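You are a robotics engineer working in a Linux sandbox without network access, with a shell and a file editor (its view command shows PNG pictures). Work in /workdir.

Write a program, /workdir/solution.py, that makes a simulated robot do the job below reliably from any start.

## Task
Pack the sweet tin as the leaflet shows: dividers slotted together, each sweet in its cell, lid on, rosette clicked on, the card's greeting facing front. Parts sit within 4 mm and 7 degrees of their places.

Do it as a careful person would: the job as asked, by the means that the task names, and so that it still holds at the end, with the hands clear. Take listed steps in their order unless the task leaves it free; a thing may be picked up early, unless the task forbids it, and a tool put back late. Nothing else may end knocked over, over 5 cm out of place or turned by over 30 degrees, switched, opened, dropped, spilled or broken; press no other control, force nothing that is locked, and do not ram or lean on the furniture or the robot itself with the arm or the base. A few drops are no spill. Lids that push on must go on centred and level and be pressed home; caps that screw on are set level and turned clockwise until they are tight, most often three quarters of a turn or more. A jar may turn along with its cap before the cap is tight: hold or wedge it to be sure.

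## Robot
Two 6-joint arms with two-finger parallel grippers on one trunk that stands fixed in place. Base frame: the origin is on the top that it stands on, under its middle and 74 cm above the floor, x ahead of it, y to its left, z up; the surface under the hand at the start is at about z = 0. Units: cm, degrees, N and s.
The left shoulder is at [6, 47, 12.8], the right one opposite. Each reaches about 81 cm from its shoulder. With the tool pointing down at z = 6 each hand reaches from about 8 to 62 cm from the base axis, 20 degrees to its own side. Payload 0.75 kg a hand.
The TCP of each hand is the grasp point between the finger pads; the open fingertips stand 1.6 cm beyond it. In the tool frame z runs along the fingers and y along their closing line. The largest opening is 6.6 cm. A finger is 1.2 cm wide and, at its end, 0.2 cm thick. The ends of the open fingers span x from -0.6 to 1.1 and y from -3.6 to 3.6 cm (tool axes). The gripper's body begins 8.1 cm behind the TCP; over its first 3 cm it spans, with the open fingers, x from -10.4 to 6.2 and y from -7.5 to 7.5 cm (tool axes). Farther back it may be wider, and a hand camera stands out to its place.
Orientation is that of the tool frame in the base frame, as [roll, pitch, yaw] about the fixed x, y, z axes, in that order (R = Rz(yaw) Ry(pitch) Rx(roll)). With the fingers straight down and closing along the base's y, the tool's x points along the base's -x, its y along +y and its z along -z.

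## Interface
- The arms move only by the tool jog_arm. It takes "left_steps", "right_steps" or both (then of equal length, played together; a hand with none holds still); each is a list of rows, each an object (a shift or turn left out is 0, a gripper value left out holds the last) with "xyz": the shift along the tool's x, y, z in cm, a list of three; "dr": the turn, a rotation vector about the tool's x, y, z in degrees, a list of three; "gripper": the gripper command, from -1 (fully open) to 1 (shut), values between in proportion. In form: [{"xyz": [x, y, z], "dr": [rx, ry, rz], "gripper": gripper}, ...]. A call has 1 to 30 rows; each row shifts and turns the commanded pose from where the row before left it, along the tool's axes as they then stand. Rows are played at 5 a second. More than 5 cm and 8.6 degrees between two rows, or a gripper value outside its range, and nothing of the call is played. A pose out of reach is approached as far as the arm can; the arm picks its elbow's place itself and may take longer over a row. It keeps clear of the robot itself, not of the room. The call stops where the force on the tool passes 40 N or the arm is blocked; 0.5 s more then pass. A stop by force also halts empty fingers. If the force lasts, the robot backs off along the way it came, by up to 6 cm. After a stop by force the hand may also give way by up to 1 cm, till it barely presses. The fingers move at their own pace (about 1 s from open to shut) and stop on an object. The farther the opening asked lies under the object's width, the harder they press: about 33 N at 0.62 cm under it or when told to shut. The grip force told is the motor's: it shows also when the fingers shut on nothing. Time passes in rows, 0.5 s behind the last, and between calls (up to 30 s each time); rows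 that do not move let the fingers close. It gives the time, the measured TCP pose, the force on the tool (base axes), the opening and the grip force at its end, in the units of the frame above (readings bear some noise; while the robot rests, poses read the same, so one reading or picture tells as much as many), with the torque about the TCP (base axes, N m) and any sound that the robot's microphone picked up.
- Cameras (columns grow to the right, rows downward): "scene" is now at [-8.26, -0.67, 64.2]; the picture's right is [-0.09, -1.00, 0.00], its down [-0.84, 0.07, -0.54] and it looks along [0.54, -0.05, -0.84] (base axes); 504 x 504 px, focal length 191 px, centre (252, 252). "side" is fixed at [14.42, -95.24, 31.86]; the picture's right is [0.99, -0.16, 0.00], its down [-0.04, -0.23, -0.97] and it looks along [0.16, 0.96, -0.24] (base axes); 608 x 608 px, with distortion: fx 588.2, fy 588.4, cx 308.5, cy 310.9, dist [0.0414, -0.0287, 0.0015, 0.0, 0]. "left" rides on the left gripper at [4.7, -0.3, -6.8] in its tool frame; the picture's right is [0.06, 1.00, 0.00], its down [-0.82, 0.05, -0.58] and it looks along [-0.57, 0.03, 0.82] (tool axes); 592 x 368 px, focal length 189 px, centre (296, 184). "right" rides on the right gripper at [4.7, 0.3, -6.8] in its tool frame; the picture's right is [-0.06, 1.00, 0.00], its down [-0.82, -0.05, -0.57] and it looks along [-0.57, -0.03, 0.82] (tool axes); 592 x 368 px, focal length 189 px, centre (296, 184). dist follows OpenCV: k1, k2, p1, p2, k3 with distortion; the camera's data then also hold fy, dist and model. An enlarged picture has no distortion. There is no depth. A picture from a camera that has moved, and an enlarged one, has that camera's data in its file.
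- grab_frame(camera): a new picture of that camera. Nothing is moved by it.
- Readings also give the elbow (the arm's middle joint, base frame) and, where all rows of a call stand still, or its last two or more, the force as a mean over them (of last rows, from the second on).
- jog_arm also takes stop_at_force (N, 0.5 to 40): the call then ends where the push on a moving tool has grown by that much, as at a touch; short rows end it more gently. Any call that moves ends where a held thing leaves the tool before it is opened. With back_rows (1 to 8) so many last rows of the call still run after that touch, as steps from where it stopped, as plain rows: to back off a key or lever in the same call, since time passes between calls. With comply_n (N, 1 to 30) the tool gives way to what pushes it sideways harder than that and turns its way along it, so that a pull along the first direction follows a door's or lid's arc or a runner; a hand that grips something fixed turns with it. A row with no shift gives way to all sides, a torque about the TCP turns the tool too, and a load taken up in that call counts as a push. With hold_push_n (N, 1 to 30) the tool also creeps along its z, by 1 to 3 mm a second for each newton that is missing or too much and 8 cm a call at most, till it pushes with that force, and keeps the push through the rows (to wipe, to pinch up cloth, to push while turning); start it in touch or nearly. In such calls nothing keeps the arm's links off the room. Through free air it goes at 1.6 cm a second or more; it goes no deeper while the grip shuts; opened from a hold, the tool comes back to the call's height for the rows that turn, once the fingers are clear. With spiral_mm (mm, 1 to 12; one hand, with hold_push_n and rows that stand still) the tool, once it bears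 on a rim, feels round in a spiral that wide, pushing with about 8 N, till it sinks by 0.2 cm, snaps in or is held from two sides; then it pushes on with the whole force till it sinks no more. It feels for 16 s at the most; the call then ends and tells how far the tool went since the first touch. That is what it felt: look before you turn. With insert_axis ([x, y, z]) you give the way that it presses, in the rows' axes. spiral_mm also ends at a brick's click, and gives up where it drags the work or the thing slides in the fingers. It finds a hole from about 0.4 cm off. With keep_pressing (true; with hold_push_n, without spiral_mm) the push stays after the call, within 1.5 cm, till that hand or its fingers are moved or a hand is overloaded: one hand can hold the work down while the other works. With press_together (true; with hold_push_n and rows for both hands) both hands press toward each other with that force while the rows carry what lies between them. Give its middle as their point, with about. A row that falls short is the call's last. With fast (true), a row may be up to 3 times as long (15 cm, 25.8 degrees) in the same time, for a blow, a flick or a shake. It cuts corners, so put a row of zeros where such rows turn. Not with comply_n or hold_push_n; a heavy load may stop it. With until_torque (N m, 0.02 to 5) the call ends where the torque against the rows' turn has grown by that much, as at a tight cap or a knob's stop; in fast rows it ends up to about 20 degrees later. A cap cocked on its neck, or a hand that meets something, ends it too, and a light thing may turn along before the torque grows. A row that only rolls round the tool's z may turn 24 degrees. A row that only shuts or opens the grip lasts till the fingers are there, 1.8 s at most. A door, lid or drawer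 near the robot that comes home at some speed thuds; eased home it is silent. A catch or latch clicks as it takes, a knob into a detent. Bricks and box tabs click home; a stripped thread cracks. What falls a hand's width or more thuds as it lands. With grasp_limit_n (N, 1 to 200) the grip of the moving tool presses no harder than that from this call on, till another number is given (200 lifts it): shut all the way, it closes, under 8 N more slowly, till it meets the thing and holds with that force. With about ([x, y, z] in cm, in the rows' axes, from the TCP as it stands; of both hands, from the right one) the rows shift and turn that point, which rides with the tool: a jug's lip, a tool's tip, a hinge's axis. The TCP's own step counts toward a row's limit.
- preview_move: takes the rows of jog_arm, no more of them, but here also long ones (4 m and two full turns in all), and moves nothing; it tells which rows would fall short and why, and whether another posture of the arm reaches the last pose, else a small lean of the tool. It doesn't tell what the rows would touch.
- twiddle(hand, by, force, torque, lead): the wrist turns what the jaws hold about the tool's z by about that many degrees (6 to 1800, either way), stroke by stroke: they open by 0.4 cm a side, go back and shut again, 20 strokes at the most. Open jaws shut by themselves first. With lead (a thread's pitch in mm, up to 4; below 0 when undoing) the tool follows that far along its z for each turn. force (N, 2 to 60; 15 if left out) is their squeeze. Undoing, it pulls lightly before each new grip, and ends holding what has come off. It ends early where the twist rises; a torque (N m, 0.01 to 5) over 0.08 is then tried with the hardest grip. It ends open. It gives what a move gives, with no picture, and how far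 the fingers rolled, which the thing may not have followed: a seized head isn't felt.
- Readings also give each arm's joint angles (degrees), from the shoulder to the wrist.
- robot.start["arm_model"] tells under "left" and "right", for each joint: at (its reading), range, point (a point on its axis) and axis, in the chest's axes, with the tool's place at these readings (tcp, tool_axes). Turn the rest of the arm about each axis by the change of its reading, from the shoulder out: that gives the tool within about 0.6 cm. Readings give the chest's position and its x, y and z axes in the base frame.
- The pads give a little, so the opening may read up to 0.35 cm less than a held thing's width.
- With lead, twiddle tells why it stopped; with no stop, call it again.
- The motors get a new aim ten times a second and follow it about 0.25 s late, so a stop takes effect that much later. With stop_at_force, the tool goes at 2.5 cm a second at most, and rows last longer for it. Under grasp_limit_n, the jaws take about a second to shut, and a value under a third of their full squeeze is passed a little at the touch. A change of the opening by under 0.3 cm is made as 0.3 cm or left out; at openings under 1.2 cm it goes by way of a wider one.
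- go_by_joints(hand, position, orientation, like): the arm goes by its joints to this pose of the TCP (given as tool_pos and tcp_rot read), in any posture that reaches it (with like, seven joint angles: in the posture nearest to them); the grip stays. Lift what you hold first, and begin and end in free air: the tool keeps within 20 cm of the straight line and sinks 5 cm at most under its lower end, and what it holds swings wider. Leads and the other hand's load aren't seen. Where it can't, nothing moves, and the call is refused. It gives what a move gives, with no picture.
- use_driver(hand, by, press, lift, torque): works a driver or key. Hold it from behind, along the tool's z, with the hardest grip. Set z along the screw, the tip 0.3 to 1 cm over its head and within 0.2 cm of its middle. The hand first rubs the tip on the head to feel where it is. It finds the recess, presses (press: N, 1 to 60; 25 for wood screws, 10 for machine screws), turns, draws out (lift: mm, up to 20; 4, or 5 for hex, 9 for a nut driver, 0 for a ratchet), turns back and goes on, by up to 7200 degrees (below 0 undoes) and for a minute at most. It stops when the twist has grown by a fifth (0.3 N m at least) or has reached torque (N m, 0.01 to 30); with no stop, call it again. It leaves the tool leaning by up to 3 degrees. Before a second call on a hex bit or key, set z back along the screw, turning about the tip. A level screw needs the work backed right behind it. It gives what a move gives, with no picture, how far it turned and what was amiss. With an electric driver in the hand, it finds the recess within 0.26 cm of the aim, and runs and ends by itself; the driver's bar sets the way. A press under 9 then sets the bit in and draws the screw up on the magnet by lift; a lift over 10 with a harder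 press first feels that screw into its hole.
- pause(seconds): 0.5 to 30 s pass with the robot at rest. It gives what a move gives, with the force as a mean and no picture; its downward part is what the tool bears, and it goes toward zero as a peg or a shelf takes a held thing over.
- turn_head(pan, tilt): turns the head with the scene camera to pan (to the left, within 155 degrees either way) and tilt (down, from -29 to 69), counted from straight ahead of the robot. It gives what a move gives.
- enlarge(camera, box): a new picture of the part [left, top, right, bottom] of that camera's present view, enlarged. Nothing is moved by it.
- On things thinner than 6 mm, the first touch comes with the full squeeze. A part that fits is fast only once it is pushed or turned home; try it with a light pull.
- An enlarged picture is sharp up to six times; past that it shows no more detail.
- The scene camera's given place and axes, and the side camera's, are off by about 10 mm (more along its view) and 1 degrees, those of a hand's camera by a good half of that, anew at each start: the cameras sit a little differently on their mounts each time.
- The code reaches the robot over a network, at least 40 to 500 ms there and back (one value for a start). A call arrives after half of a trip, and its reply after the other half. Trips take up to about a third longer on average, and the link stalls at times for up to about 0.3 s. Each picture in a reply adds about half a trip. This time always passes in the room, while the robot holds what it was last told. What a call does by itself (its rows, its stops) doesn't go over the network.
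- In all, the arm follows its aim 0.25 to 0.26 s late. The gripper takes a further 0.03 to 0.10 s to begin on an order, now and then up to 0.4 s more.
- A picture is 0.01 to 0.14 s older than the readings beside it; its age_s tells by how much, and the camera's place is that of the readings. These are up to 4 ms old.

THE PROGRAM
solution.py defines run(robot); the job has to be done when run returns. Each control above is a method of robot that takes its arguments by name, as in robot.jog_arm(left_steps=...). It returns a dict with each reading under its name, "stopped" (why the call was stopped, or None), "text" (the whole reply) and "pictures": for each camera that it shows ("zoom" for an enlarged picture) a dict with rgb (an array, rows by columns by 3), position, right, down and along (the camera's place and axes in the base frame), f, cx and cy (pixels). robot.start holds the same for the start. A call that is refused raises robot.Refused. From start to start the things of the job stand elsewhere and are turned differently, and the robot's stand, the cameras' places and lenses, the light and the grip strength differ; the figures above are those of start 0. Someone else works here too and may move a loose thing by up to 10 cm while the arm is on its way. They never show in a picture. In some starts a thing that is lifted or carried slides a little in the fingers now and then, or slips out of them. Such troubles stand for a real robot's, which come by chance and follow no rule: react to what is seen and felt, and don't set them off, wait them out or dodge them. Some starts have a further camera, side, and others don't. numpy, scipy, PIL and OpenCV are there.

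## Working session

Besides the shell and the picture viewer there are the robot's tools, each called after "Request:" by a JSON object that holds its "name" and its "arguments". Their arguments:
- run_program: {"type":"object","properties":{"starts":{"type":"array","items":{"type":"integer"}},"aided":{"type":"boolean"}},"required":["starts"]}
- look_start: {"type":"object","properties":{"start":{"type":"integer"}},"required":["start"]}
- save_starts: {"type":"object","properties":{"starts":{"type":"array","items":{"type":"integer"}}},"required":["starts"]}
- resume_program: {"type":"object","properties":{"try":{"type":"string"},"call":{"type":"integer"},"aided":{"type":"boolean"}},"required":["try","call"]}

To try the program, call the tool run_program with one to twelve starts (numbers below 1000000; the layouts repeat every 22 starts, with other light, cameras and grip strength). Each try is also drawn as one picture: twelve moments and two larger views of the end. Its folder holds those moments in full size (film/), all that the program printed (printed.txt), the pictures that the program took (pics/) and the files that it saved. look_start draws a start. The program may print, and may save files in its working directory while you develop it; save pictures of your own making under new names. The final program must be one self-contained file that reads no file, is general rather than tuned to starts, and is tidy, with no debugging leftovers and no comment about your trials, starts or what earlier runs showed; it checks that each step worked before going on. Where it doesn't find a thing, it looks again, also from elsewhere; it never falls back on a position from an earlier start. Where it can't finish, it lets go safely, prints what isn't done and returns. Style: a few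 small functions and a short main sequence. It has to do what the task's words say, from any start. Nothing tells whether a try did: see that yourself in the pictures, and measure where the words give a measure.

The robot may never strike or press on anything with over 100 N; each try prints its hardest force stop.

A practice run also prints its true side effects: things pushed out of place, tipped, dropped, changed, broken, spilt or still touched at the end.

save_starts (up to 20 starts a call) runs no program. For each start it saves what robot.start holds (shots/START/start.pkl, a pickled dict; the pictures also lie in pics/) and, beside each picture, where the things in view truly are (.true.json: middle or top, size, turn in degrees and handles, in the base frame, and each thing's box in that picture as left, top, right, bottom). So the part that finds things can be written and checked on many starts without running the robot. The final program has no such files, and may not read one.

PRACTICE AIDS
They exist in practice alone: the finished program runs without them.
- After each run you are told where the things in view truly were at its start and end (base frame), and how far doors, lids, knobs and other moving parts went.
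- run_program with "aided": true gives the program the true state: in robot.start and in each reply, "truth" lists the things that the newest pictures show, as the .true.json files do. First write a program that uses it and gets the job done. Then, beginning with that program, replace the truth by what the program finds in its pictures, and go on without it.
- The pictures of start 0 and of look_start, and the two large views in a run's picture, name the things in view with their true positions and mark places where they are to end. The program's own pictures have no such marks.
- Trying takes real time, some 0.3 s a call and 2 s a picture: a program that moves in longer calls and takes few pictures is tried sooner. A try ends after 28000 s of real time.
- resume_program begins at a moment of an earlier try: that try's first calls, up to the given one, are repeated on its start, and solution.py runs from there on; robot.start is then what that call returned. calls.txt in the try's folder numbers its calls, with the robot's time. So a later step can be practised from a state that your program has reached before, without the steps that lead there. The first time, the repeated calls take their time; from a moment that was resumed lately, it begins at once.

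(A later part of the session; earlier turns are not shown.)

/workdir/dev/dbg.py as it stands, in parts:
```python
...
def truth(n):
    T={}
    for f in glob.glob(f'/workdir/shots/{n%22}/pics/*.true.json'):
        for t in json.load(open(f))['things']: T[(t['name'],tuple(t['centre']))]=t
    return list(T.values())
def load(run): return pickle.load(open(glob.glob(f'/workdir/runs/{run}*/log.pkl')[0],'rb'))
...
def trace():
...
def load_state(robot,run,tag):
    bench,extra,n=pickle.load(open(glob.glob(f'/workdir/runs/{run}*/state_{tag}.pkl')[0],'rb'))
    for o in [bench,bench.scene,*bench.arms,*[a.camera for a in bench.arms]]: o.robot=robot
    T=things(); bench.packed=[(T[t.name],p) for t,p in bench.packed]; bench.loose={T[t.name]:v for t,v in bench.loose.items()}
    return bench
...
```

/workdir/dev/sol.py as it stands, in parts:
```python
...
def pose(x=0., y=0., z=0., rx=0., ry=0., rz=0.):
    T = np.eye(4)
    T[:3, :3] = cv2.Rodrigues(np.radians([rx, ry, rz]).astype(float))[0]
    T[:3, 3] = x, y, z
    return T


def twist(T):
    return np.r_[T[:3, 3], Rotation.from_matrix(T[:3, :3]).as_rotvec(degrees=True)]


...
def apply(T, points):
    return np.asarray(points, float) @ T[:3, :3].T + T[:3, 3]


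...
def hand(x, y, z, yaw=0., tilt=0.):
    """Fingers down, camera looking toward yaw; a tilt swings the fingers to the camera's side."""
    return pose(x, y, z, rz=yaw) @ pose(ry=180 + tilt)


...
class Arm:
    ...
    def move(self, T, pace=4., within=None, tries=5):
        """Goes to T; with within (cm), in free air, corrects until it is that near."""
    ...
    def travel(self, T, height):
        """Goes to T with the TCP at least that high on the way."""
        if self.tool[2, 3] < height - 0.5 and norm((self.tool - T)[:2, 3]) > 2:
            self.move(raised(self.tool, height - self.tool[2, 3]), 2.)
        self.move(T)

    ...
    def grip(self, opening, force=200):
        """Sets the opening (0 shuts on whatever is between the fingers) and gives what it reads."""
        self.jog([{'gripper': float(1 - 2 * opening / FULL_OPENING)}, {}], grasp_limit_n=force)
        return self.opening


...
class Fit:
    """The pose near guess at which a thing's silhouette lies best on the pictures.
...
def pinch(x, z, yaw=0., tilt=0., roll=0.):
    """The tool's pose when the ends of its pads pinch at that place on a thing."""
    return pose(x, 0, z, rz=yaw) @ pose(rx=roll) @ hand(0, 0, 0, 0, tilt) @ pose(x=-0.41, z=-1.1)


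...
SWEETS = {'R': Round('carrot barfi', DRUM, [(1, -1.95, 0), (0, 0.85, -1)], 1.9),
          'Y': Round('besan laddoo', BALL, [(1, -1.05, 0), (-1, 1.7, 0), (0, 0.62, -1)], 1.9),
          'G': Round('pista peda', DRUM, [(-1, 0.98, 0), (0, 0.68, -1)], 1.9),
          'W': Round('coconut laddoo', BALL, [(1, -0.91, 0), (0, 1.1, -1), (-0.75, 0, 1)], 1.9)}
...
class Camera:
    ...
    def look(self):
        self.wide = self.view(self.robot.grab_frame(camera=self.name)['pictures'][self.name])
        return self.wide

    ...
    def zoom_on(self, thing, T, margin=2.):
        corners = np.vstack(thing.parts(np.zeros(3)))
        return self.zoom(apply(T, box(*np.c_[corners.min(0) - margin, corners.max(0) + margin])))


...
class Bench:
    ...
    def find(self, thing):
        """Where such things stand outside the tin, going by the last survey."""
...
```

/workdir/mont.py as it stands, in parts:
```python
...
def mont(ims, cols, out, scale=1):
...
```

```bash
cd /workdir && cat src/e_cameras.py src/f_bench.py src/g_job.py
```

```text
# ---------------------------------------------------------------- cameras and their calibration

class Camera:
    """The head's camera or, with arm, that hand's."""

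    def __init__(self, robot, arm=None):
        self.robot, self.arm, self.name = robot, arm, arm.side if arm else 'scene'
        self.levelling, self.gains, self.wide = np.eye(4), np.ones(3), None

    def view(self, picture):
        place, arm = read_place(picture), self.arm
        if arm is None:
            return View(picture, self.levelling @ place, self.gains)
        q = arm.inverse(pose(*-arm.camera_bias) @ place @ inv(MOUNTS[arm.side]), arm.q)
        arm.q = arm.q if q is None else q
        return View(picture, arm.tool @ arm.mount, self.gains)

    def look(self):
        self.wide = self.view(self.robot.grab_frame(camera=self.name)['pictures'][self.name])
        return self.wide

    def balance(self, view, tin):
        """Sets the colour gains by the cream floor of the empty tin."""
        floor = apply(tin, box(np.arange(-8, 8, 0.5), np.arange(-5, 5, 0.5), [TIN.floor]))
        rgb = view.colours(view.pixels(floor[None]))[0] / self.gains
        rgb = rgb[(rgb.min(1) > 90) & (rgb.max(1) < 248)]
        if len(rgb) > 30:
            self.gains = np.array([1.01, 1, 0.895]) / np.median(rgb / rgb[:, 1:2], 0)

    def zoom(self, points):
        """An enlarged picture that takes in these points, as they lay in the last wide one."""
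        pixels, size = self.wide.pixels(points), self.wide.size
        low, high = np.clip(pixels.min(0), 0, size), np.clip(pixels.max(0), 0, size)
        span = np.round(size * np.clip(((high - low) / size).max(), 1 / 6, 0.9))
        corner = np.clip(np.round((low + high - span) / 2), 0, size - span)
        reply = self.robot.enlarge(camera=self.name, box=np.r_[corner, corner + span].astype(int).tolist())
        return self.view(reply['pictures']['zoom'])

    def study(self, thing, T):
        """A wide picture, and enlarged ones of the thing's fine parts."""
        return [self.look()] + [self.zoom(apply(T, detail)) for detail in thing.details]

    def zoom_on(self, thing, T, margin=2.):
        corners = np.vstack(thing.parts(np.zeros(3)))
        return self.zoom(apply(T, box(*np.c_[corners.min(0) - margin, corners.max(0) + margin])))


def best_fit(views, thing, guesses, spread, slack=1., covers=()):
    fits = [Fit(views, thing, guess, spread, slack, covers) for guess in guesses]
    return max(fits, key=lambda fit: fit.quality * min(fit.seen, 40), default=None)


def on_table(T):
    return pose(T[0, 3], T[1, 3], rz=heading(T))


def fit_mount(arm):
    """Finds how the camera sits on the hand from the outline of the fingers."""
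    fingers, tool = Fingers(arm.grip(4.3)), np.eye(4)
    views = [arm.camera.look(), arm.camera.zoom(apply(arm.tool, box([-1, 3], [-5, 5], [-1, 2])))]
    for view in views:
        view.place = MOUNTS[arm.side]
    guesses = [tool] + [pose(*0.6 * step) for step in np.r_[np.eye(3), -np.eye(3)]]
    fit = best_fit(views, fingers, guesses, (0.5, 0.5, 0.5, 0.12, 0.12, 0.12))
    if fit.quality < 0.7:
        raise Trouble('the %s fingers are not to be made out' % arm.side)
    arm.mount = arm.mount_by_fingers = inv(fit.pose) @ MOUNTS[arm.side]


def fit_joint_offsets(arm, tin, sightings):
    """Sets the arm's base and joint offsets so that it sees the tin where it is, from every posture."""

    def misses(x):
        arm.base = pose(*arm.shoulder) @ pose(x[0], x[1], x[2], rz=x[3]) @ pose(*-arm.shoulder)
        arm.offsets, arm.mount = np.r_[0, x[4:9]], pose(*x[9:]) @ arm.mount_by_fingers
        return np.concatenate([twist(inv(tin) @ arm.true_pose(q) @ arm.mount @ seen) / np.hypot(doubt, floor)
                               for q, seen, doubt in sightings])

    floor = np.array([0.05, 0.05, 0.05, 0.15, 0.15, 0.15])
    spread = np.array([1.5, 1.5, 0.15, 2, 1.5, 1.5, 3, 2, 2, 0.04, 0.04, 0.04, 0.15, 0.15, 0.15])
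    x = least_squares(misses, np.zeros(15), spread, 1e3)[0]
    return misses(least_squares(misses, x, spread, 4.)[0])


# ---------------------------------------------------------------- the bench

TABLE = (29, 2), (27, 52)


def bodies(things):
    return [apply(T, part) for thing, T in things for part in thing.parts(np.zeros(3))]


def apart(thing, A, B):
    """How far any corner of the thing moves between two poses."""
    corners = box(*np.outer(thing.extent, [-0.5, 0.5]), [0, thing.height])
    return norm(apply(A, corners) - apply(B, corners), axis=1).max()


class Bench:
    """The robot, its last survey of the table, and the tin with what has gone into it."""

    def __init__(self, robot):
        self.robot, self.scene = robot, Camera(robot)
        self.arms = Arm(robot, 'left'), Arm(robot, 'right')
        self.views, self.tin, self.packed, self.loose = [], None, [], {}

    def contents(self, tin=None):
        return [(thing, (self.tin if tin is None else tin) @ place) for thing, place in self.packed]

    def survey(self):
        """Pictures the table from the head in enlarged tiles, with the arms out of the way."""
        for arm in self.arms:
            arm.park()
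        self.scene.look()
        self.views = [self.scene.zoom(box([x, x + 29], [y, y + 38], [0, 4])) for x in (2, 29) for y in (-53, -17, 19)]
        self.loose = {}

    def find(self, thing):
        """Where such things stand outside the tin, going by the last survey."""
        if thing not in self.loose:
            guesses = search(self.views, thing, *TABLE, [(self.tin, np.add(TIN.extent, 1))], most=10)
            fits = [best_fit(self.views, thing, [guess @ pose(rz=turn) for turn in thing.facings],
                             (1, 1, 0.2, 0, 0, 8 * thing.oblong), 1.2) for guess in guesses]
            self.loose[thing] = [fit.pose for fit in fits if fit.quality > 0.75]
        return self.loose[thing]

    def locate_tin(self):
        """Finds the tin with the head's camera, and levels that camera by it."""
        for arm in self.arms:
            arm.park()
        wide = self.scene.look()
        for guess in search([wide], TIN, *TABLE, cell=0.3, most=3):
            if not self.packed:
                self.scene.balance(wide, guess)
            fit = Fit([self.scene.zoom_on(TIN, guess, 3)], TIN, guess, FREE, 1.5, bodies(self.contents(guess)))
            if fit.quality > 0.7:
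                self.scene.levelling = on_table(fit.pose) @ inv(fit.pose) @ self.scene.levelling
                turned = self.tin is not None and abs(wrap(heading(fit.pose) - heading(self.tin))) > 90
                self.tin = on_table(fit.pose) @ pose(rz=180 * turned)
                return
        raise Trouble('the tin is not to be seen')

    def sight_tin(self, views, held=()):
        """The tin's pose as a hand's camera has it."""
        fit = Fit(views, TIN, self.tin, (0.3, 0.3, 0.1, 0.3, 0.3, 0.7), 1., bodies([*self.contents(), *held]))
        if fit.quality < 0.6:
            raise Trouble('the tin is not where it was')
        self.tin = on_table(fit.pose)
        return fit.pose


def calibrate(bench, arm, stations):
    """Learns the arm's joint offsets by looking at the tin from stations about it; gives the views."""
    (x, y), s, sightings, views = bench.tin[:2, 3], arm.sign, [], []
    arm.grip(FULL_OPENING)
    for dx, dy, z, yaw, tilt in stations:
        T = hand(x + dx, y + dy * s, z, yaw * s, tilt)
        if arm.reaches(T):
            arm.travel(T, 9)
            views.append(arm.camera.look())
            fit = Fit(views[-1:], TIN, bench.tin, FREE, 1.5 if sightings else 3., bodies(bench.contents()))
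            if fit.quality > 0.6:
                arm.camera.balance(views[-1], fit.pose)
                sightings.append((arm.q, inv(views[-1].place) @ fit.pose, fit.doubt))
                misses = fit_joint_offsets(arm, bench.tin, sightings)
    if len(sightings) < 0.6 * len(views) or not views or np.std(misses) > 2.5:
        raise Trouble('the %s hand does not see the tin where it should be' % arm.side)
    print('calibrated', arm.side, len(sightings), np.std(misses).round(2), arm.offsets.round(2), twist(arm.base).round(2))
    return views


def berth(bench):
    """A free place for the tin, square to the robot, where both hands reach all over it."""
    points, _ = colour_map([], None, (21, 0), (14, 26), 0, 0.2)
    rgb = np.max([view.colours(view.pixels(points)) for view in bench.views], 0)
    tint = cv2.blur(rgb / (rgb[..., 1:2] + 1), (3, 3))
    own = (abs(apply(inv(bench.tin), points)[..., :2]) < np.divide(TIN.extent, 2) + 0.2).all(-1)
    own |= (abs(apply(inv(bench.tin), points - [2.5, 0, 0])[..., :2]) < np.divide(TIN.extent, 2) + 0.2).all(-1)
    taken = (abs(tint - np.median(tint[~own], 0)).max(-1) > 0.08) & ~own
    taken = points[cv2.morphologyEx(taken.astype(np.uint8), cv2.MORPH_OPEN, np.ones((5, 5))) > 0]
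    places = [pose(20, y, rz=90 * round(heading(bench.tin) / 90)) for y in np.arange(-8, 10, 0.2)]
    room = [(abs(apply(inv(T), taken)[:, :2]) - np.divide(TIN.extent, 2)).max(1).min(initial=1.) for T in places]
    return places[np.argmax([gap - 0.05 * abs(T[1, 3] - 2) for gap, T in zip(room, places)])]


def drag_tin(bench, goal):
    """Takes the tin by the middle of a wall and slides it to goal."""
    arm = min(bench.arms, key=lambda arm: norm(arm.shoulder - bench.tin[:3, 3]))
    if not arm.calibrated:
        calibrate(bench, arm, [(-12, 8, 14, -50, 0), (-8, 8, 13, -90, 0), (-10, 14, 12, -60, 0)])
    walls = [pose(rz=90 * k) @ pose(x=(TIN.extent[k % 2] - TIN.wall) / 2) for k in range(4)]
    grasps = [wall @ hand(0, 0, TIN.height + 0.4, yaw) for wall in walls for yaw in (-90, 90)]
    grasp = min(grasps, key=lambda G: arm.effort(bench.tin @ G) + arm.effort(goal @ G) + 0.1 * (bench.tin @ G)[0, 3])
    take(bench, arm, TIN, bench.tin, grasp)
    start = on_table(arm.tool @ inv(grasp))
    for share in (0.3, 0.65, 1):
        arm.move(start @ pose(*share * twist(inv(start) @ goal)) @ grasp, 1.5, 0.3 if share == 1 else None)
    bench.tin = on_table(arm.tool @ inv(grasp))
    let_go(arm, TIN.opening)


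# ---------------------------------------------------------------- taking and putting

PADS = (0.41, 0, 1.1)


def sight(arm, thing, T, covers=(), slack=1.5):
    """The pose of a thing that stands about at T, as the hand's camera has it."""
    views = arm.camera.study(thing, T)
    spread = (1, 1, 0.3, 0, 0, 4 * thing.oblong)
    fit = Fit(views, thing, T, spread, slack, covers)
    if fit.quality < 0.6 or fit.seen < 20:
        raise Trouble('the %s is not where it was' % thing.name)
    return fit.pose


def take(bench, arm, thing, T, grasp):
    """Steers the hand down to the thing by sight and grips it; gives its pose in the hand."""
    arm.grip(thing.opening)
    clear = thing.height - apply(grasp, [0, 0, 1.6])[2] + 0.7
    arm.travel(raised(T @ grasp, clear + 2.5), 9)
    for height in (clear, 0):
        for _ in range(4):
            before, T = T, sight(arm, thing, T)
            if height or apart(thing, before, T) < 0.4:
                break
            arm.move(raised(T @ grasp, clear), 2., 0.15)
        arm.move(raised(T @ grasp, height), 2. if height else 0.7, 0.15)
    T = sight(arm, thing, T, slack=0.6)
    width = arm.grip(0, thing.squeeze)
    print('took', thing.name, width, twist(inv(T @ grasp) @ arm.tool).round(2))
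    if not thing.width - 0.4 < width < thing.width + 0.3:
        raise Trouble('the fingers did not close on the %s' % thing.name)
    return inv(arm.tool) @ T


def let_go(arm, opening, rise=4.):
    arm.grip(opening)
    arm.move(raised(arm.tool, rise), 1.)


def plan(bench, thing, sources, place):
    """The easiest way from one of the sources to the place: arm, source, grasp and goal in the tin."""
    options = []
    for arm in bench.arms:
        for grasp in thing.grasps:
            def rank(poses, origin):
                costs = [arm.effort(raised(origin @ T @ grasp, thing.heights[0])) for T in poses]
                return [(costs[k], poses[k]) for k in np.argsort(costs)[:3]]
            picks = rank([T @ pose(rz=turn) for T in sources for turn in thing.turns], np.eye(4))
            puts = rank([place @ pose(rz=turn) for turn in thing.turns], bench.tin)
            lean = 2 * (1 + grasp[2, 2])
            options += [(a + b + lean, arm, T, grasp, goal) for a, T in picks for b, goal in puts if a + b < 100]
    for _, arm, T, grasp, goal in sorted(options, key=lambda option: option[0])[:12]:
        if all(arm.reaches(raised(P @ grasp, thing.heights[0]), P @ grasp) for P in (T, bench.tin @ goal)):
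            return arm, T, grasp, goal
    raise Trouble('no hand can bring the %s to its place' % thing.name)


def put(bench, arm, thing, held, goal):
    """Lowers the held thing to its goal in stages, lining it up by sight at each."""
    tin, stage = bench.tin, 0
    arm.move(raised(arm.tool, 2.), 0.7)
    arm.travel(raised(tin @ goal, thing.heights[0] + 0.8) @ inv(held), arm.tool[2, 3] + 3.5)
    for _ in range(12):
        views = arm.camera.study(thing, arm.tool @ held)
        tin = bench.sight_tin(views[:1], [(thing, arm.tool @ held)])
        fit = Fit(views, thing, arm.tool @ held, thing.play, 0.8, bodies(bench.contents(tin)), apply(inv(held), PADS))
        held = inv(arm.tool) @ fit.pose
        aim = raised(tin @ goal, thing.heights[stage])
        miss = apart(thing, fit.pose, aim)
        print('stage', stage, 'miss', miss.round(2), twist(inv(aim) @ fit.pose), 'held', twist(pose(ry=180) @ held))
        if stage == len(thing.heights) - 1:
            return
        stage += miss < 2 * thing.tolerance
        arm.move(raised(tin @ goal, thing.heights[stage]) @ inv(held), 0.6, 0.7 * thing.tolerance)
    raise Trouble('the %s does not line up' % thing.name)


def inspect(bench, arm, thing, goal):
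    """Where in the tin the thing has come to rest."""
    arm.grip(FULL_OPENING)
    arm.move(min((bench.tin @ goal @ pose(rz=turn) @ thing.lookout for turn in thing.turns), key=arm.effort))
    views = [arm.camera.look()]
    tin = bench.sight_tin(views, [(thing, bench.tin @ goal)])
    fit = Fit(views, thing, tin @ goal, (0.3, 0.3, 0.3, 0, thing.oblong, thing.oblong), 1., bodies(bench.contents(tin)))
    print('inspect', thing.name, twist(inv(tin @ goal) @ fit.pose))
    return inv(tin) @ fit.pose
```

```bash
cd /workdir && cat dev/exp.py dev/dbg.py dev/base.py solution.py build.py
```

```text
from dbg import *
NEAR=[(0,6,12,-90,0),(2,12,15,-100,-10),(-4,5,11,0,0),(0,-2,12,60,20),(6,6,11,-160,10),(0,18,13,-80,0)]
def main(robot):
    trace()
    b=Bench(robot)
    robot.turn_head(pan=0,tilt=58)
    b.locate_tin(); b.survey()
    for a in b.arms: fit_mount(a)
    goal=berth(b); print('tin',twist(b.tin),'goal',twist(goal))
    drag_tin(b,goal)
    b.locate_tin(); print('tin',twist(b.tin))
    b.tin=b.tin@pose(rz=180)
    for a in b.arms:
        calibrate(b,a,NEAR); a.park()
    save_state(robot,b,'ready')
    for th,places in [(LONG,[pose(0,y,.6) for y in (2.75,-2.75)]),(SHORT,[pose(x,0,.6,rz=90) for x in (-5.5,0,5.5)])]:
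        b.survey()
        for pl in places:
            src=b.find(th)
            arm,T,g,goal=plan(b,th,src,pl); print(arm.side,twist(T),twist(goal))
            held=take(b,arm,th,T,g)
            put(b,arm,th,held,goal); let_go(arm,1.3)
            inspect(b,arm,th,goal)
            b.packed.append((th,pl)); b.loose[th]=[s for s in src if norm((s-T)[:3,3])>1]
    b.survey()
    save_state(robot,b,'divided')
from sol import *
import pickle, json, glob, sys
sys.path.insert(0,'/workdir')
from mont import mont
np.set_printoptions(precision=2,suppress=True,linewidth=180)
def bgr(view,scale=1): return cv2.resize(np.clip(view.rgb[...,::-1],0,255).astype(np.uint8),None,fx=scale,fy=scale,interpolation=cv2.INTER_CUBIC)
def dot(im,p,c,scale,r=1): cv2.circle(im,tuple(np.round((p+.5)*scale-.5).astype(int).tolist()),r,c,-1)
def draw(view,fit=None,scale=1,im=None):
    if im is None: im=bgr(view,scale)
    k=0
    for v,P,N,l,_ in getattr(fit,'edges',[]):
        r=fit.misses[k:k+len(P)]; k+=len(P)
        if v is view:
            for p,e in zip(view.pixels(apply(fit.pose,P)),r): dot(im,p,(0,255,0) if abs(e)<.6 else (255,255,0) if e>0 else (255,0,255),scale,0 if scale<2 else 1)
    return im
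def draw_model(view,thing,T,scale=1,im=None,c=(255,0,0)):
    if im is None: im=bgr(view,scale)
    P,N=outline(view,thing.parts((inv(T)@view.place)[:3,3]),T)
    for p in view.pixels(apply(T,P)): dot(im,p,c,scale,0 if scale<2 else 1)
    return im
def truth(n):
    T={}
    for f in glob.glob(f'/workdir/shots/{n%22}/pics/*.true.json'):
        for t in json.load(open(f))['things']: T[(t['name'],tuple(t['centre']))]=t
    return list(T.values())
def load(run): return pickle.load(open(glob.glob(f'/workdir/runs/{run}*/log.pkl')[0],'rb'))
def scene_views(n):
    log=load(f'007_start{n}'); P=[list(r['pictures'].values())[0] for k,_,r,_ in log if k in('grab_frame','enlarge')]
    S=Camera(None); V=[S.view(p) for p in P]
    c=search(V[:1],TIN,(30,0),(22,25),cell=.3); S.balance(V[0],c[0]); V=[S.view(p) for p in P]
    f=Fit(V[1:],TIN,c[0],FREE,1.5); S.levelling=on_table(f.pose)@inv(f.pose)
    return [S.view(p) for p in P],on_table(f.pose),f
def sdf(view,parts,T,px):
    out=[]
    for p in parts:
        c=in_front(apply(inv(view.place)@T,p))
        if len(c)<3: continue
        a=view.project(c); a=a[cv2.convexHull(a.astype(np.float32),returnPoints=False)[:,0]]
        d=np.roll(a,-1,0)-a; n=d[:,::-1]*[1,-1]/(norm(d,axis=1)[:,None]+1e-9)
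        out.append((px@n.T-(a*n).sum(1)).max(1))
    return np.min(out,0)
def shape_fit(groups,make,p0,spread,rounds=4,slack=.6,ps=.3):
    """groups: list of [views, pose]"""
    p0=np.array(p0,float); p=p0.copy(); n=len(p); T0=[g[1] for g in groups]; X=np.zeros((len(groups),6))
    for it in range(rounds):
        th=make(*p); data=[]; fits=[]
        for g,(V,T) in enumerate(groups):
            T=T0[g]@pose(*X[g]); f=Fit(V,th,T,np.zeros(6),slack); fits.append(f)
            for v in V:
                P,N=outline(v,th.parts((inv(T)@v.place)[:3,3]),T); u=th.shows(P,(inv(T)@v.place)[:3,3]); P,N=P[u],N[u]
                if len(P)==0: continue
                px=v.pixels(apply(T,P)); off,_=find_edges(v,px,N,th.colour,max(3,int(slack/2**it*v.f/norm((inv(T)@v.place)[:3,3])))); ok=np.isfinite(off)
                data.append((g,v,(px+N*off[:,None])[ok]))
        def fun(z):
            th=make(*(p0+z[:n])); return np.concatenate([sdf(v,th.parts((inv(T0[g])@v.place)[:3,3]),T0[g]@pose(*z[n+6*g:n+6*g+6]),px) for g,v,px in data])
        z,A=least_squares(fun,np.r_[p-p0,X.ravel()],np.r_[np.ones(n)*ps,np.tile(np.maximum(spread,1e-3),len(groups))],max(1.5,8/2**it),4)
        p=p0+z[:n]; X=z[n:].reshape(-1,6); r=fun(z)
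    print('shape',np.round(p,3).tolist(),len(r),(abs(r)<1.5).mean().round(2),r[abs(r)<1.5].std().round(2))
    return make(*p),[T@pose(*x) for T,x in zip(T0,X)]
def mosaics():
    for d in sorted(glob.glob('/workdir/runs/014_*')+glob.glob('/workdir/runs/007_*'),key=lambda d:int(d.split('start')[1])):
        log=pickle.load(open(d+'/log.pkl','rb'))
        yield int(d.split('start')[1]),[list(r['pictures'].values())[0] for k,_,r,_ in log if k in('grab_frame','enlarge')],d
import sol, os
TR={'n':0,'on':True}
def trace():
    init=sol.Fit.__init__
    def new(self,views,thing,guess,spread,slack=1.,covers=(),pivot=(0,0,0)):
        init(self,views,thing,guess,spread,slack,covers,pivot)
        if len(views)<=3 and TR['on'] and not isinstance(thing,Fingers):
            TR['n']+=1; os.makedirs('fits',exist_ok=True)
            print(f"  #{TR['n']} {thing.name} q{self.quality:.2f} n{self.seen} d",twist(inv(guess)@self.pose))
            pickle.dump(([ (v.rgb.round().clip(0,255).astype(np.uint8),v.f,v.centre,v.place) for v in views],thing.name,guess,spread,slack,list(covers),pivot),open(f"fits/{TR['n']}.pkl",'wb'))
    sol.Fit.__init__=new
def things(): return {t.name:t for t in (TIN,LID,CARD,LONG,SHORT,ROSETTE,*SWEETS.values())}
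def refit(run,k):
    V,name,guess,spread,slack,covers,P=pickle.load(open(glob.glob(f'/workdir/runs/{run}*/fits/{k}.pkl')[0],'rb'))
    V=[View({'rgb':a,'f':f,'cx':c[0]+.5,'cy':c[1]+.5},p) for a,f,c,p in V]
    return V,things()[name],guess,spread,slack,covers,P
def show(run,ks,cols=3,scale=1,out='/workdir/v/a.png'):
    ims=[]
    for k in ks:
        a=refit(run,k); f=Fit(*a)
        for v in a[0]:
            im=draw_model(v,a[1],f.pose,scale); im=draw(v,f,scale,im); cv2.putText(im,f'{k} q{f.quality:.2f}',(5,15),0,.5,(0,255,255)); ims.append(im)
    mont(ims,cols,out)
def save_state(robot,bench,tag,**extra):
    objs=[bench,bench.scene,*bench.arms,*[a.camera for a in bench.arms]]
    for o in objs: o.robot=None
    pickle.dump((bench,extra,TR['n']),open(f'state_{tag}.pkl','wb'))
    for o in objs: o.robot=robot
    print('STATE',tag,'call',len(robot.log)-1)
def load_state(robot,run,tag):
    bench,extra,n=pickle.load(open(glob.glob(f'/workdir/runs/{run}*/state_{tag}.pkl')[0],'rb'))
    for o in [bench,bench.scene,*bench.arms,*[a.camera for a in bench.arms]]: o.robot=robot
    T=things(); bench.packed=[(T[t.name],p) for t,p in bench.packed]; bench.loose={T[t.name]:v for t,v in bench.loose.items()}
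    return bench
def basin(run,k,amp,n=10,spread=None,slack=None):
    V,th,g,sp,sl,cv,pv=refit(run,k); rng=np.random.default_rng(0)
    sp=sp if spread is None else spread; sl=slack or sl
    f0=Fit(V,th,g,sp,sl,cv,pv); print(k,th.name,'q%.2f'%f0.quality,f0.seen,twist(inv(g)@f0.pose),f0.doubt)
    F=[Fit(V,th,f0.pose@pose(*rng.uniform(-1,1,6)*amp),sp,sl,cv,pv) for _ in range(n)]
    print('   ',' '.join(f'{f.quality*100:.0f}:{apart(th,f.pose,f0.pose):.2f}' for f in F))
import numpy as np, cv2, pickle
from scipy.spatial.transform import Rotation as Rot
def pose(p=(0,0,0), R=None):
    T=np.eye(4); T[:3,3]=p
    if R is not None: T[:3,:3]=R
    return T
def rotv(v): return Rot.from_rotvec(v).as_matrix()
def eul(e): return Rot.from_euler('xyz',e,degrees=True).as_matrix()
def down(yaw=0): return eul([180,0,180+yaw])
inv=np.linalg.inv
def vec(T): return np.r_[T[:3,3],Rot.from_matrix(T[:3,:3]).as_rotvec(degrees=True)]
class Kin:
    def __init__(s,start,h):
        m=start['arm_model'][h]; k=[0,1,3,4,5,6]; s.k=k
        c=np.array(start['chest position'])
        s.q0=np.radians(m['at'])[k]; s.pt=np.array(m['point'])[k]+c
        s.ax=np.array(m['axis'])[k]; s.ax/=np.linalg.norm(s.ax,axis=1)[:,None]
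        s.T0=pose(np.array(m['tcp'])+c,Rot.from_matrix(np.array(m['tool_axes']).T).as_matrix())
    def fk(s,q):
        T=np.eye(4); A=[];P=[]
        for a,p,d in zip(s.ax,s.pt,q-s.q0):
            A.append(T[:3,:3]@a); P.append(T[:3,:3]@p+T[:3,3])
            R=rotv(a*d); T=T@pose(p-R@p,R)
        T=T@s.T0; A=np.array(A); P=np.array(P)
        return T,np.vstack([np.cross(A,T[:3,3]-P).T,A.T])
    def ik(s,T,q):
        q=np.array(q,float)
        for _ in range(30):
            F,J=s.fk(q)
            e=np.r_[T[:3,3]-F[:3,3],Rot.from_matrix(T[:3,:3]@F[:3,:3].T).as_rotvec()]
            d=np.linalg.solve(J.T@J+1e-6*np.eye(6),J.T@e); q+=d*min(1,0.3/(abs(d).max()+1e-12))
            if abs(d).max()<1e-7: break
        return q
class Rec:
    def __init__(s,robot): s.r=robot; s.start=robot.start; s.Refused=robot.Refused; s.log=[('start',{},robot.start,{})]; s.note={}
    def __getattr__(s,n):
        def f(**k):
            r=getattr(s.r,n)(**k); s.log.append((n,k,r,dict(s.note))); return r
        return f
    def save(s): pickle.dump(s.log,open('log.pkl','wb'))
class Arm:
    def __init__(s,robot,h):
        s.robot=robot; s.h=h; s.kin=Kin(robot.start,h); s.r=robot.start; s.cmd=s.read()
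    def read(s): return pose(s.r[s.h+'_tool_pos'],eul(s.r[s.h+'_tcp_rot']))
    def go(s,T):
        s.robot.note[s.h]=T.copy()
        s.r=s.robot.go_by_joints(hand=s.h,position=T[:3,3].tolist(),orientation=Rot.from_matrix(T[:3,:3]).as_euler('xyz',degrees=True).tolist()); s.cmd=T.copy()
    def jog(s,T,step=2.0,still=0,**kw):
        d=vec(inv(s.cmd)@T); n=int(max(1,np.ceil(np.linalg.norm(d[:3])/step),np.ceil(np.linalg.norm(d[3:])/8)))
        rows=[];A=s.cmd
        for i in range(1,n+1):
            B=s.cmd@pose(d[:3]*i/n,rotv(np.radians(d[3:])*i/n)); v=vec(inv(A)@B); A=B
            rows.append({'xyz':v[:3].tolist(),'dr':v[3:].tolist()})
        s.robot.note[s.h]=T.copy()
        s.r=s.robot.jog_arm(**{s.h+'_steps':rows+[{}]*still},**kw); s.cmd=T.copy()
        if s.r['stopped']: print('STOP',s.r['stopped'])
    def grip(s,g,**kw):
        s.r=s.robot.jog_arm(**{s.h+'_steps':[{'gripper':g}]},**kw)
    def show(s,tag=''):
        r=s.r;h=s.h
        print(tag,r['time'],r[h+'_tool_pos'],r[h+'_tcp_rot'],r[h+'_ft_force'],r[h+'_grip_width'],r[h+'_finger_force'],r['stopped'],[l for l in r['text'].split('\n') if not l.startswith(('left','right','time','chest','head'))])
def proj(p, X):
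    d=np.asarray(X,float)-p['position']; z=d@p['along']
    return np.stack([p['cx']+p['f']*(d@p['right'])/z, p['cy']+p['f']*(d@p['down'])/z],-1)
def zoom(robot,cam,p,X,w):
    u,v=proj(p,X); H,W=p['rgb'].shape[:2]; h=w*H/W
    u=min(max(u,w/2),W-w/2); v=min(max(v,h/2),H-h/2)
    return robot.enlarge(camera=cam,box=[int(u-w/2),int(v-h/2),int(u-w/2)+int(w),int(v-h/2)+int(h)])['pictures']['zoom']
def gravity(kin,q):
    T=np.eye(4); A=[];P=[]
    for a,p,d in zip(kin.ax,kin.pt,q-kin.q0):
        A.append(T[:3,:3]@a); P.append(T[:3,:3]@p+T[:3,3]); R=rotv(a*d); T=T@pose(p-R@p,R)
    T=T@kin.T0
    masses=[(1,0.8,0.3*P[1]+0.7*P[2]),(2,0.73,0.4*P[2]+0.6*P[4]),(4,0.12,0.5*(P[4]+P[5])),(5,0.6,T[:3,:3]@[-0.7,0,-9.5]+T[:3,3])]
    return np.array([sum(-0.098*m*np.cross(A[j],c-P[j])[2] for k,m,c in masses if k>=j) for j in range(6)])
import sys; sys.path.insert(0,'/workdir/dev')
from base import Rec
import exp
def run(robot):
    robot=Rec(robot)
    try: exp.main(robot)
    finally: robot.save()
import glob,sys
src=''.join(open(f).read() for f in sorted(glob.glob('/workdir/src/*.py')))
open('/workdir/dev/sol.py','w').write(src)
```

```bash
cd /workdir && ls runs/019_start1 runs/019_start1/film; ls runs/019_start1/pics | tail -8; cat mont.py; tail -30 runs/019_start1/printed.txt; ls v | head -50
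```

```text
runs/019_start1:
calls.txt
film
film.png
fits
log.pkl
pics
printed.txt
solution.py
state_divided.pkl
state_ready.pkl

runs/019_start1/film:
00_0s.png
01_15s.png
02_49s.png
03_76s.png
04_108s.png
05_142s.png
06_187s.png
07_235s.png
08_299s.png
09_358s.png
10_469s.png
11_533s.png
382_zoom.json
382_zoom.png
383_zoom.json
383_zoom.png
384_zoom.json
384_zoom.png
385_zoom.json
385_zoom.png
import sys, cv2, numpy as np
def mont(ims, cols, out, scale=1):
    h=max(i.shape[0] for i in ims); w=max(i.shape[1] for i in ims)
    rows=(len(ims)+cols-1)//cols
    M=np.zeros((rows*h,cols*w,3),np.uint8)
    for k,i in enumerate(ims):
        M[(k//cols)*h:(k//cols)*h+i.shape[0],(k%cols)*w:(k%cols)*w+i.shape[1]]=i
    if scale!=1: M=cv2.resize(M,None,fx=scale,fy=scale,interpolation=cv2.INTER_AREA if scale<1 else cv2.INTER_CUBIC)
    cv2.imwrite(out,M)
  #67 tin q0.88 n360 d [-0.01  0.02  0.12  0.11  0.13  0.01]
  #68 short divider q0.95 n327 d [ 0.   -0.01 -0.01 -0.04 -0.08  0.05]
stage 1 miss 0.11 [ 0.   -0.09  0.06 -0.07  0.01 -0.02] held [ 3.58 -0.01 -3.24 -0.    3.14 -0.25]
  #69 tin q0.88 n361 d [-0.15 -0.05  0.07 -0.28 -0.64 -0.03]
  #70 short divider q0.84 n285 d [ 0.26 -0.01 -0.05  0.02  0.72 -0.06]
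stage 2 miss 0.4 [ 0.32 -0.13  0.04  0.94  0.38  0.23] held [ 3.84 -0.02 -3.3   0.02  3.86 -0.31]
  #71 tin q0.94 n310 d [ 0.07  0.07  0.04  0.65 -0.65 -0.2 ]
  #72 short divider q0.85 n100 d [ 0.12 -0.26  0.15 -0.    0.25  0.41]
inspect short divider [ 0.12 -0.26  0.15 -0.    0.25  0.41]
right [ 26.82 -27.27   0.71   0.     0.    90.56] [ 5.5  0.   0.6  0.   0.  90. ]
  #73 short divider q0.91 n322 d [-0.29  0.04 -0.14  0.    0.    0.01]
  #74 short divider q0.83 n338 d [ 0.07  0.01 -0.04  0.    0.   -0.  ]
  #75 short divider q0.74 n336 d [ 0.01  0.03 -0.03  0.    0.    0.12]
took short divider 0.07 [-0.05 -0.08 -0.07  0.39  0.    0.06]
  #76 tin q0.86 n396 d [ 0.   -0.09  0.08 -0.19 -0.11  0.19]
  #77 short divider q0.99 n324 d [ 0.02 -0.11  0.01 -0.25  0.01 -0.31]
stage 0 miss 0.75 [ 0.06 -0.21  0.71 -0.09  0.18 -0.5 ] held [ 3.51 -0.   -3.06  0.14  0.01 -0.25]
  #78 tin q0.89 n520 d [-0.   -0.03  0.08 -0.16 -0.08  0.03]
  #79 short divider q1.00 n320 d [-0.01 -0.    0.01 -0.01  0.09  0.02]
stage 0 miss 0.06 [ 0.    0.03 -0.03  0.01  0.16 -0.25] held [ 3.5  -0.01 -3.05  0.12  0.1  -0.22]
  #80 tin q0.86 n536 d [-0.05  0.02  0.07 -0.17 -0.1  -0.02]
  #81 short divider q0.99 n339 d [ 0.02 -0.01  0.01 -0.08 -0.11  0.04]
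stage 1 miss 0.12 [-0.   -0.11  0.02 -0.09 -0.17  0.07] held [ 3.52 -0.02 -3.04  0.04 -0.01 -0.18]
  #82 tin q0.87 n446 d [-0.02 -0.03  0.03 -0.25 -0.12  0.01]
  #83 short divider q0.82 n298 d [ 0.26  0.   -0.06  0.11  0.52 -0.11]
stage 2 miss 0.31 [ 0.29  0.   -0.01  0.12  0.27  0.06] held [ 3.78 -0.02 -3.1   0.16  0.52 -0.29]
  #84 tin q0.92 n261 d [ 0.15  0.1   0.03  0.5  -0.52 -0.14]
  #85 short divider q0.80 n85 d [-0.85  0.8  -1.82  0.    1.03  0.47]
inspect short divider [-0.85  0.8  -1.82  0.    1.03  0.47]
STATE divided call 345
a.png
b.png
left.png
right.png
```

```bash
cd /workdir && cat > /tmp/a.py <<'E'
import sys; sys.path.insert(0,'/workdir/dev')
from dbg import *
ims=[cv2.imread(f'/workdir/runs/019_start1/pics/{k}_zoom.png') for k in (385,384,383,382,381,380)]
mont(ims,3,'/workdir/v/a.png')
E
python /tmp/a.py
```

```text
(no output)
```

View /workdir/v/a.png

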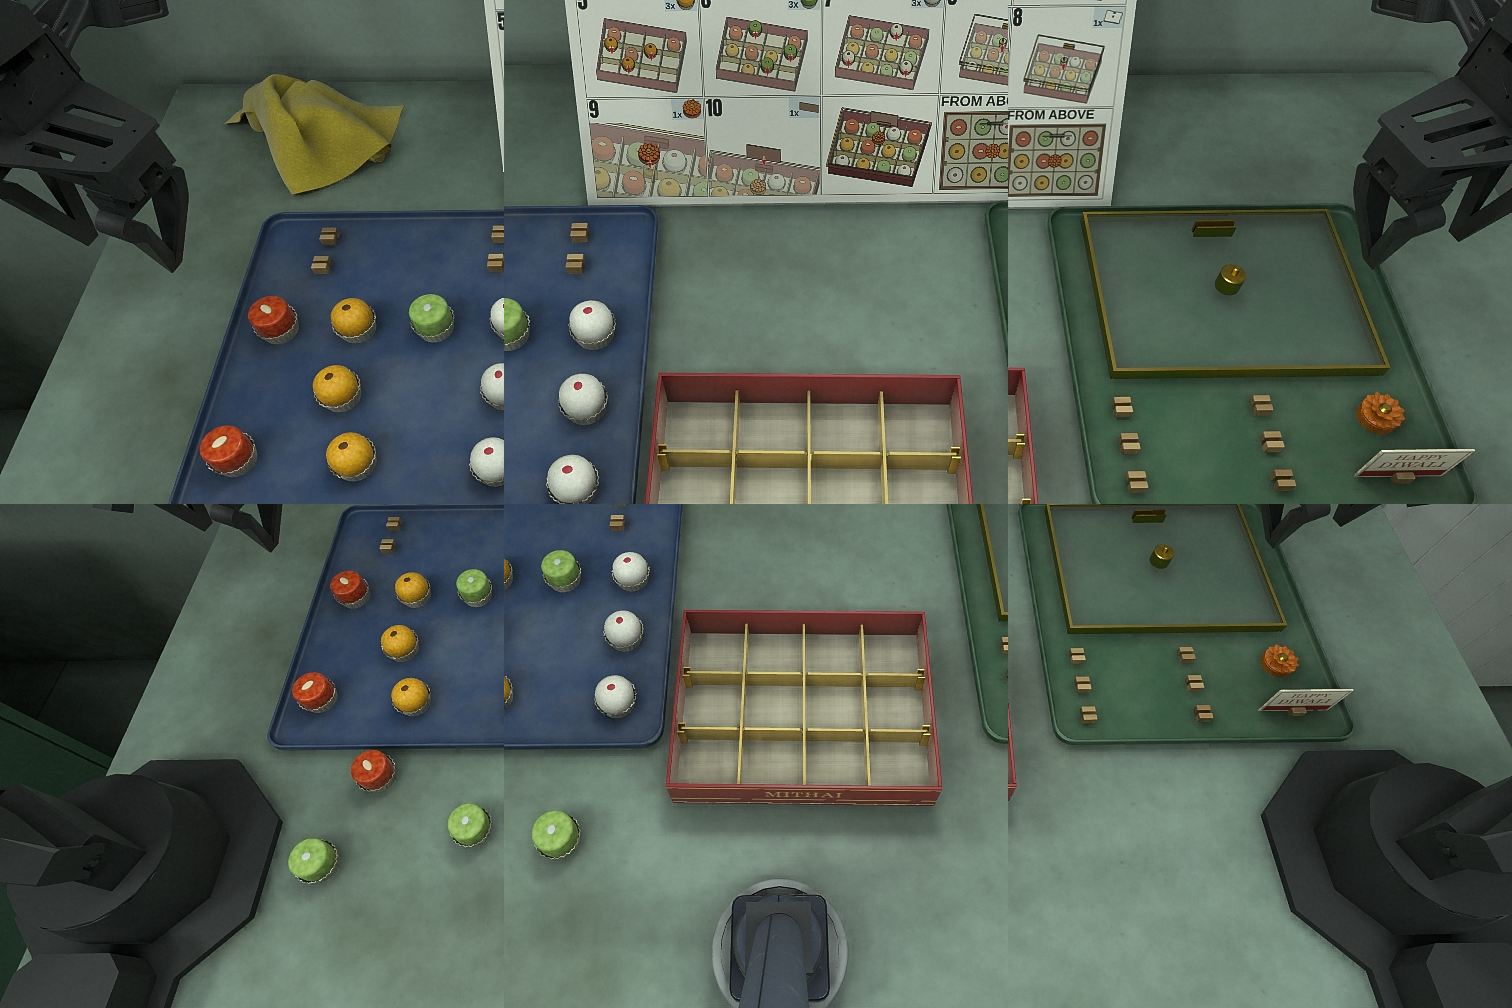

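```bash
cd /workdir && cat > /tmp/a.py <<'E'
import sys; sys.path.insert(0,'/workdir/dev')
from dbg import *
for t in truth(1): print(t)
b,extra,n=pickle.load(open('/workdir/runs/019_start1/state_divided.pkl','rb'))
print(twist(b.tin))
for k,th in SWEETS.items():
    b.loose={}
    print(k,[twist(T)[:3] for T in b.find(th)])
E
python /tmp/a.py
```

```text
{'name': 'sweet tin', 'centre': [36.3, -5.4, 2.3], 'size': [22.6, 17.1, 4.6], 'yaw': -90.0, 'tilt': 0, 'foot_top_z': [0.0, 4.6], 'box': [34, 66, 251, 196]}
{'name': 'long divider', 'centre': [42.8, 25.5, 1.6], 'size': [21.8, 0.2, 2.4], 'yaw': -90.0, 'tilt': 0, 'foot_top_z': [0.4, 2.8], 'box': [301, 174, 436, 186]}
{'name': 'long divider', 'centre': [46.3, 25.5, 1.6], 'size': [21.8, 0.2, 2.4], 'yaw': -90.0, 'tilt': 0, 'foot_top_z': [0.4, 2.8], 'box': [300, 191, 359, 201]}
{'name': 'short divider', 'centre': [20.3, -28.0, 1.6], 'size': [16.3, 0.2, 2.4], 'yaw': -90.0, 'tilt': 0, 'foot_top_z': [0.4, 2.8]}
{'name': 'short divider', 'centre': [23.7, -28.0, 1.6], 'size': [16.3, 0.2, 2.4], 'yaw': -90.0, 'tilt': 0, 'foot_top_z': [0.4, 2.8], 'box': [0, 23, 27, 30]}
{'name': 'short divider', 'centre': [27.1, -28.0, 1.6], 'size': [16.3, 0.2, 2.4], 'yaw': -90.0, 'tilt': 0, 'foot_top_z': [0.4, 2.8], 'box': [0, 59, 44, 62]}
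{'name': 'carrot barfi', 'centre': [14.6, 28.6, 1.7], 'size': [3.8, 3.8, 3.3], 'yaw': 41.0, 'tilt': 0, 'foot_top_z': [0.0, 3.3]}
{'name': 'pista peda', 'centre': [9.3, 18.5, 1.7], 'size': [3.8, 3.8, 3.3], 'yaw': 176.0, 'tilt': 0, 'foot_top_z': [0.0, 3.3]}
{'name': 'coconut laddoo', 'centre': [21.8, 15.0, 2.1], 'size': [3.8, 3.8, 3.3], 'yaw': 98.0, 'tilt': 0, 'foot_top_z': [0.4, 3.7], 'box': [293, 0, 328, 33]}
{'name': 'carrot barfi', 'centre': [22.9, 36.4, 2.1], 'size': [3.8, 3.8, 3.3], 'yaw': -42.0, 'tilt': 0, 'foot_top_z': [0.4, 3.7], 'box': [476, 3, 534, 49]}
{'name': 'besan laddoo', 'centre': [22.4, 26.5, 2.1], 'size': [3.8, 3.8, 3.3], 'yaw': 116.0, 'tilt': 0, 'foot_top_z': [0.4, 3.7], 'box': [394, 0, 436, 42]}
{'name': 'carrot barfi', 'centre': [35.8, 36.0, 2.1], 'size': [3.8, 3.8, 3.3], 'yaw': 51.0, 'tilt': 0, 'foot_top_z': [0.4, 3.7], 'box': [432, 127, 469, 155]}
{'name': 'besan laddoo', 'centre': [28.8, 29.0, 2.1], 'size': [3.8, 3.8, 3.3], 'yaw': 145.0, 'tilt': 0, 'foot_top_z': [0.4, 3.7], 'box': [399, 68, 436, 102]}
{'name': 'pista peda', 'centre': [6.3, 32.1, 1.7], 'size': [3.8, 3.8, 3.3], 'yaw': -78.0, 'tilt': 0, 'foot_top_z': [0.0, 3.3]}
{'name': 'coconut laddoo', 'centre': [28.8, 15.0, 2.1], 'size': [3.8, 3.8, 3.3], 'yaw': 4.0, 'tilt': 0, 'foot_top_z': [0.4, 3.7], 'box': [292, 65, 322, 99]}
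{'name': 'besan laddoo', 'centre': [35.8, 29.0, 2.1], 'size': [3.8, 3.8, 3.3], 'yaw': 98.0, 'tilt': 0, 'foot_top_z': [0.4, 3.7], 'box': [386, 126, 416, 152]}
[ 20.16  -1.61   0.    -0.    -0.   -91.02]
R [array([34.77, 36.55,  0.51]), array([21.89, 36.77,  0.65]), array([13.67, 28.88,  0.43]), array([34.74, 36.53,  0.55])]
Y [array([34.95, 29.68,  0.51]), array([27.97, 29.61,  0.55]), array([21.65, 27.09,  0.51])]
G [array([ 8.57, 18.95,  0.16]), array([34.98, 22.66,  0.41]), array([ 5.44, 32.29,  0.3 ])]
W [array([35.  , 15.67,  0.65]), array([28.09, 15.64,  0.59]), array([21.08, 15.55,  0.7 ])]
```

```bash
cd /workdir && cat > dev/exp.py <<'E'
from dbg import *
def main(robot):
    trace()
    b=load_state(robot,'019_start1','divided')
    arm=b.arms[0]
    shots={}
    for key,idx in (('R',1),('Y',2),('W',2)):
        th=SWEETS[key]; T=b.find(th)[idx]
        arm.grip(6.6)
        V=[]
        for yaw,d,z,tilt in ((0,0,8,0),(-90,-3,6,0),(70,-4,6.5,10),(0,-6,6,20)):
            G=T@pose(rz=yaw)@hand(d,0,z,0,tilt)
            arm.travel(G,7); arm.camera.look(); V.append(arm.camera.zoom_on(th,T,1.))
        shots[key]=(V,T)
        f=Fit(V,th,T,(1,1,.5,0,0,0),1.2); print(key,'multi',twist(f.pose),f.quality)
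        T=f.pose.copy(); T[2,3]=.4
        arm.grip(5)
        arm.move(T@hand(0,0,7,0)); 
        for tip in (2.9,2.5,2.1,1.7,1.3,0.9):
            G=T@pinch(0,tip+.5,0)
            arm.move(G,1.,.1)
            w=arm.grip(0,3)
            print(key,'tip',apply(arm.tool,[0.41,0,1.6]).round(2),'w',w,arm.reply['left_finger_force'],arm.reply['time'])
            arm.camera.look()
            arm.grip(4.6)
        arm.move(T@hand(0,0,8,0))
    pickle.dump(shots,open('shots.pkl','wb'))
E
python build.py
```

```text
(no output)
```

Request:
{"name": "resume_program", "arguments": {"try": "019_start1", "call": 345}}

```text
start 1: the program ran to its end; ended at 1017 s after 216 calls; force stops 0; side effects: none; picture: runs/020_start1/film.png
truly, at the start (base frame, cm): sweet tin middle [36.3, -5.4, 2.3], turned -90.0 degrees; long divider middle [42.8, 25.5, 1.6], turned -90.0 degrees; long divider middle [46.3, 25.5, 1.6], turned -90.0 degrees; short divider middle [20.3, -28.0, 1.6], turned -90.0 degrees; short divider middle [23.7, -28.0, 1.6], turned -90.0 degrees; short divider middle [27.1, -28.0, 1.6], turned -90.0 degrees; carrot barfi middle [14.6, 28.6, 1.7], turned 41.0 degrees; pista peda middle [9.3, 18.5, 1.7], turned 176.0 degrees; coconut laddoo middle [21.8, 15.0, 2.1], turned 98.0 degrees; carrot barfi middle [22.9, 36.4, 2.1], turned -42.0 degrees; besan laddoo middle [22.4, 26.5, 2.1], turned 116.0 degrees; carrot barfi middle [35.8, 36.0, 2.1], turned 51.0 degrees; besan laddoo middle [28.8, 29.0, 2.1], turned 145.0 degrees; pista peda middle [6.3, 32.1, 1.7], turned -78.0 degrees; coconut laddoo middle [28.8, 15.0, 2.1], turned 4.0 degrees; besan laddoo middle [35.8, 29.0, 2.1], turned 98.0 degrees
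truly, at the end (base frame, cm): sweet tin middle [24.2, -1.3, 2.3], turned -79.0 degrees; long divider middle [26.9, -0.9, 1.8], turned -79.0 degrees; long divider middle [21.5, -2.0, 1.8], turned -79.0 degrees; short divider middle [23.2, 4.0, 1.8], turned -169.0 degrees; short divider middle [24.2, -1.5, 1.8], turned -168.0 degrees; short divider middle [25.3, -6.8, 1.8], turned -169.0 degrees; carrot barfi middle [14.6, 28.6, 1.7], turned 41.0 degrees; pista peda middle [9.3, 18.5, 1.7], turned 176.0 degrees; coconut laddoo middle [18.2, 15.5, 2.1], turned 164.0 degrees; carrot barfi middle [20.8, 38.2, 2.1], turned -42.0 degrees; besan laddoo middle [20.6, 27.8, 2.1], turned 133.0 degrees; carrot barfi middle [35.3, 37.1, 2.1], turned 49.0 degrees; besan laddoo middle [28.1, 30.3, 2.1], turned 143.0 degrees; pista peda middle [6.3, 32.1, 1.7], turned -78.0 degrees; coconut laddoo middle [27.7, 16.4, 2.1], turned 2.0 degrees; besan laddoo middle [35.1, 30.1, 2.1], turned 96.0 degrees
R multi [22.32 36.98  0.21  0.    0.   -0.  ] 0.6627634660421545
R tip [23.32 38.56  3.42] w 0.0 12.1 581.4
R tip [23.38 38.44  2.97] w 0.0 21.1 602.5
R tip [23.4  38.39  2.59] w 0.0 21.2 623.5
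R tip [23.4  38.29  2.11] w 0.0 0.0 644.7
R tip [23.31 38.14  1.77] w 0.0 21.4 665.7
R tip [23.26 38.02  1.38] w 0.0 20.2 686.5
Y multi [21.89 27.06  0.38  0.   -0.    0.  ] 0.7321867321867321
Y tip [25.28 28.09  2.88] w 0.0 5.8 745.4
Y tip [24.96 28.1   2.52] w 0.0 14.2 765.3
Y tip [24.52 27.9   2.17] w 0.0 0.0 785.0
Y tip [24.07 27.8   1.86] w 0.0 21.4 804.7
Y tip [23.68 27.71  1.49] w 0.0 21.6 824.5
Y tip [23.34 27.71  1.01] w 0.0 20.9 844.0
W multi [21.25 15.47  0.91  0.   -0.   -0.  ] 0.2634032634032634
W tip [25.27 16.33  2.95] w 0.0 15.6 904.6
W tip [24.95 16.15  2.53] w 0.0 0.1 925.7
W tip [24.63 16.06  2.22] w 0.0 0.0 946.1
W tip [24.34 16.05  1.83] w 0.0 21.3 967.6
W tip [24.05 16.12  1.62] w 0.0 0.0 989.3
W tip [23.55 16.19  1.24] w 0.0 20.7 1011.5
```

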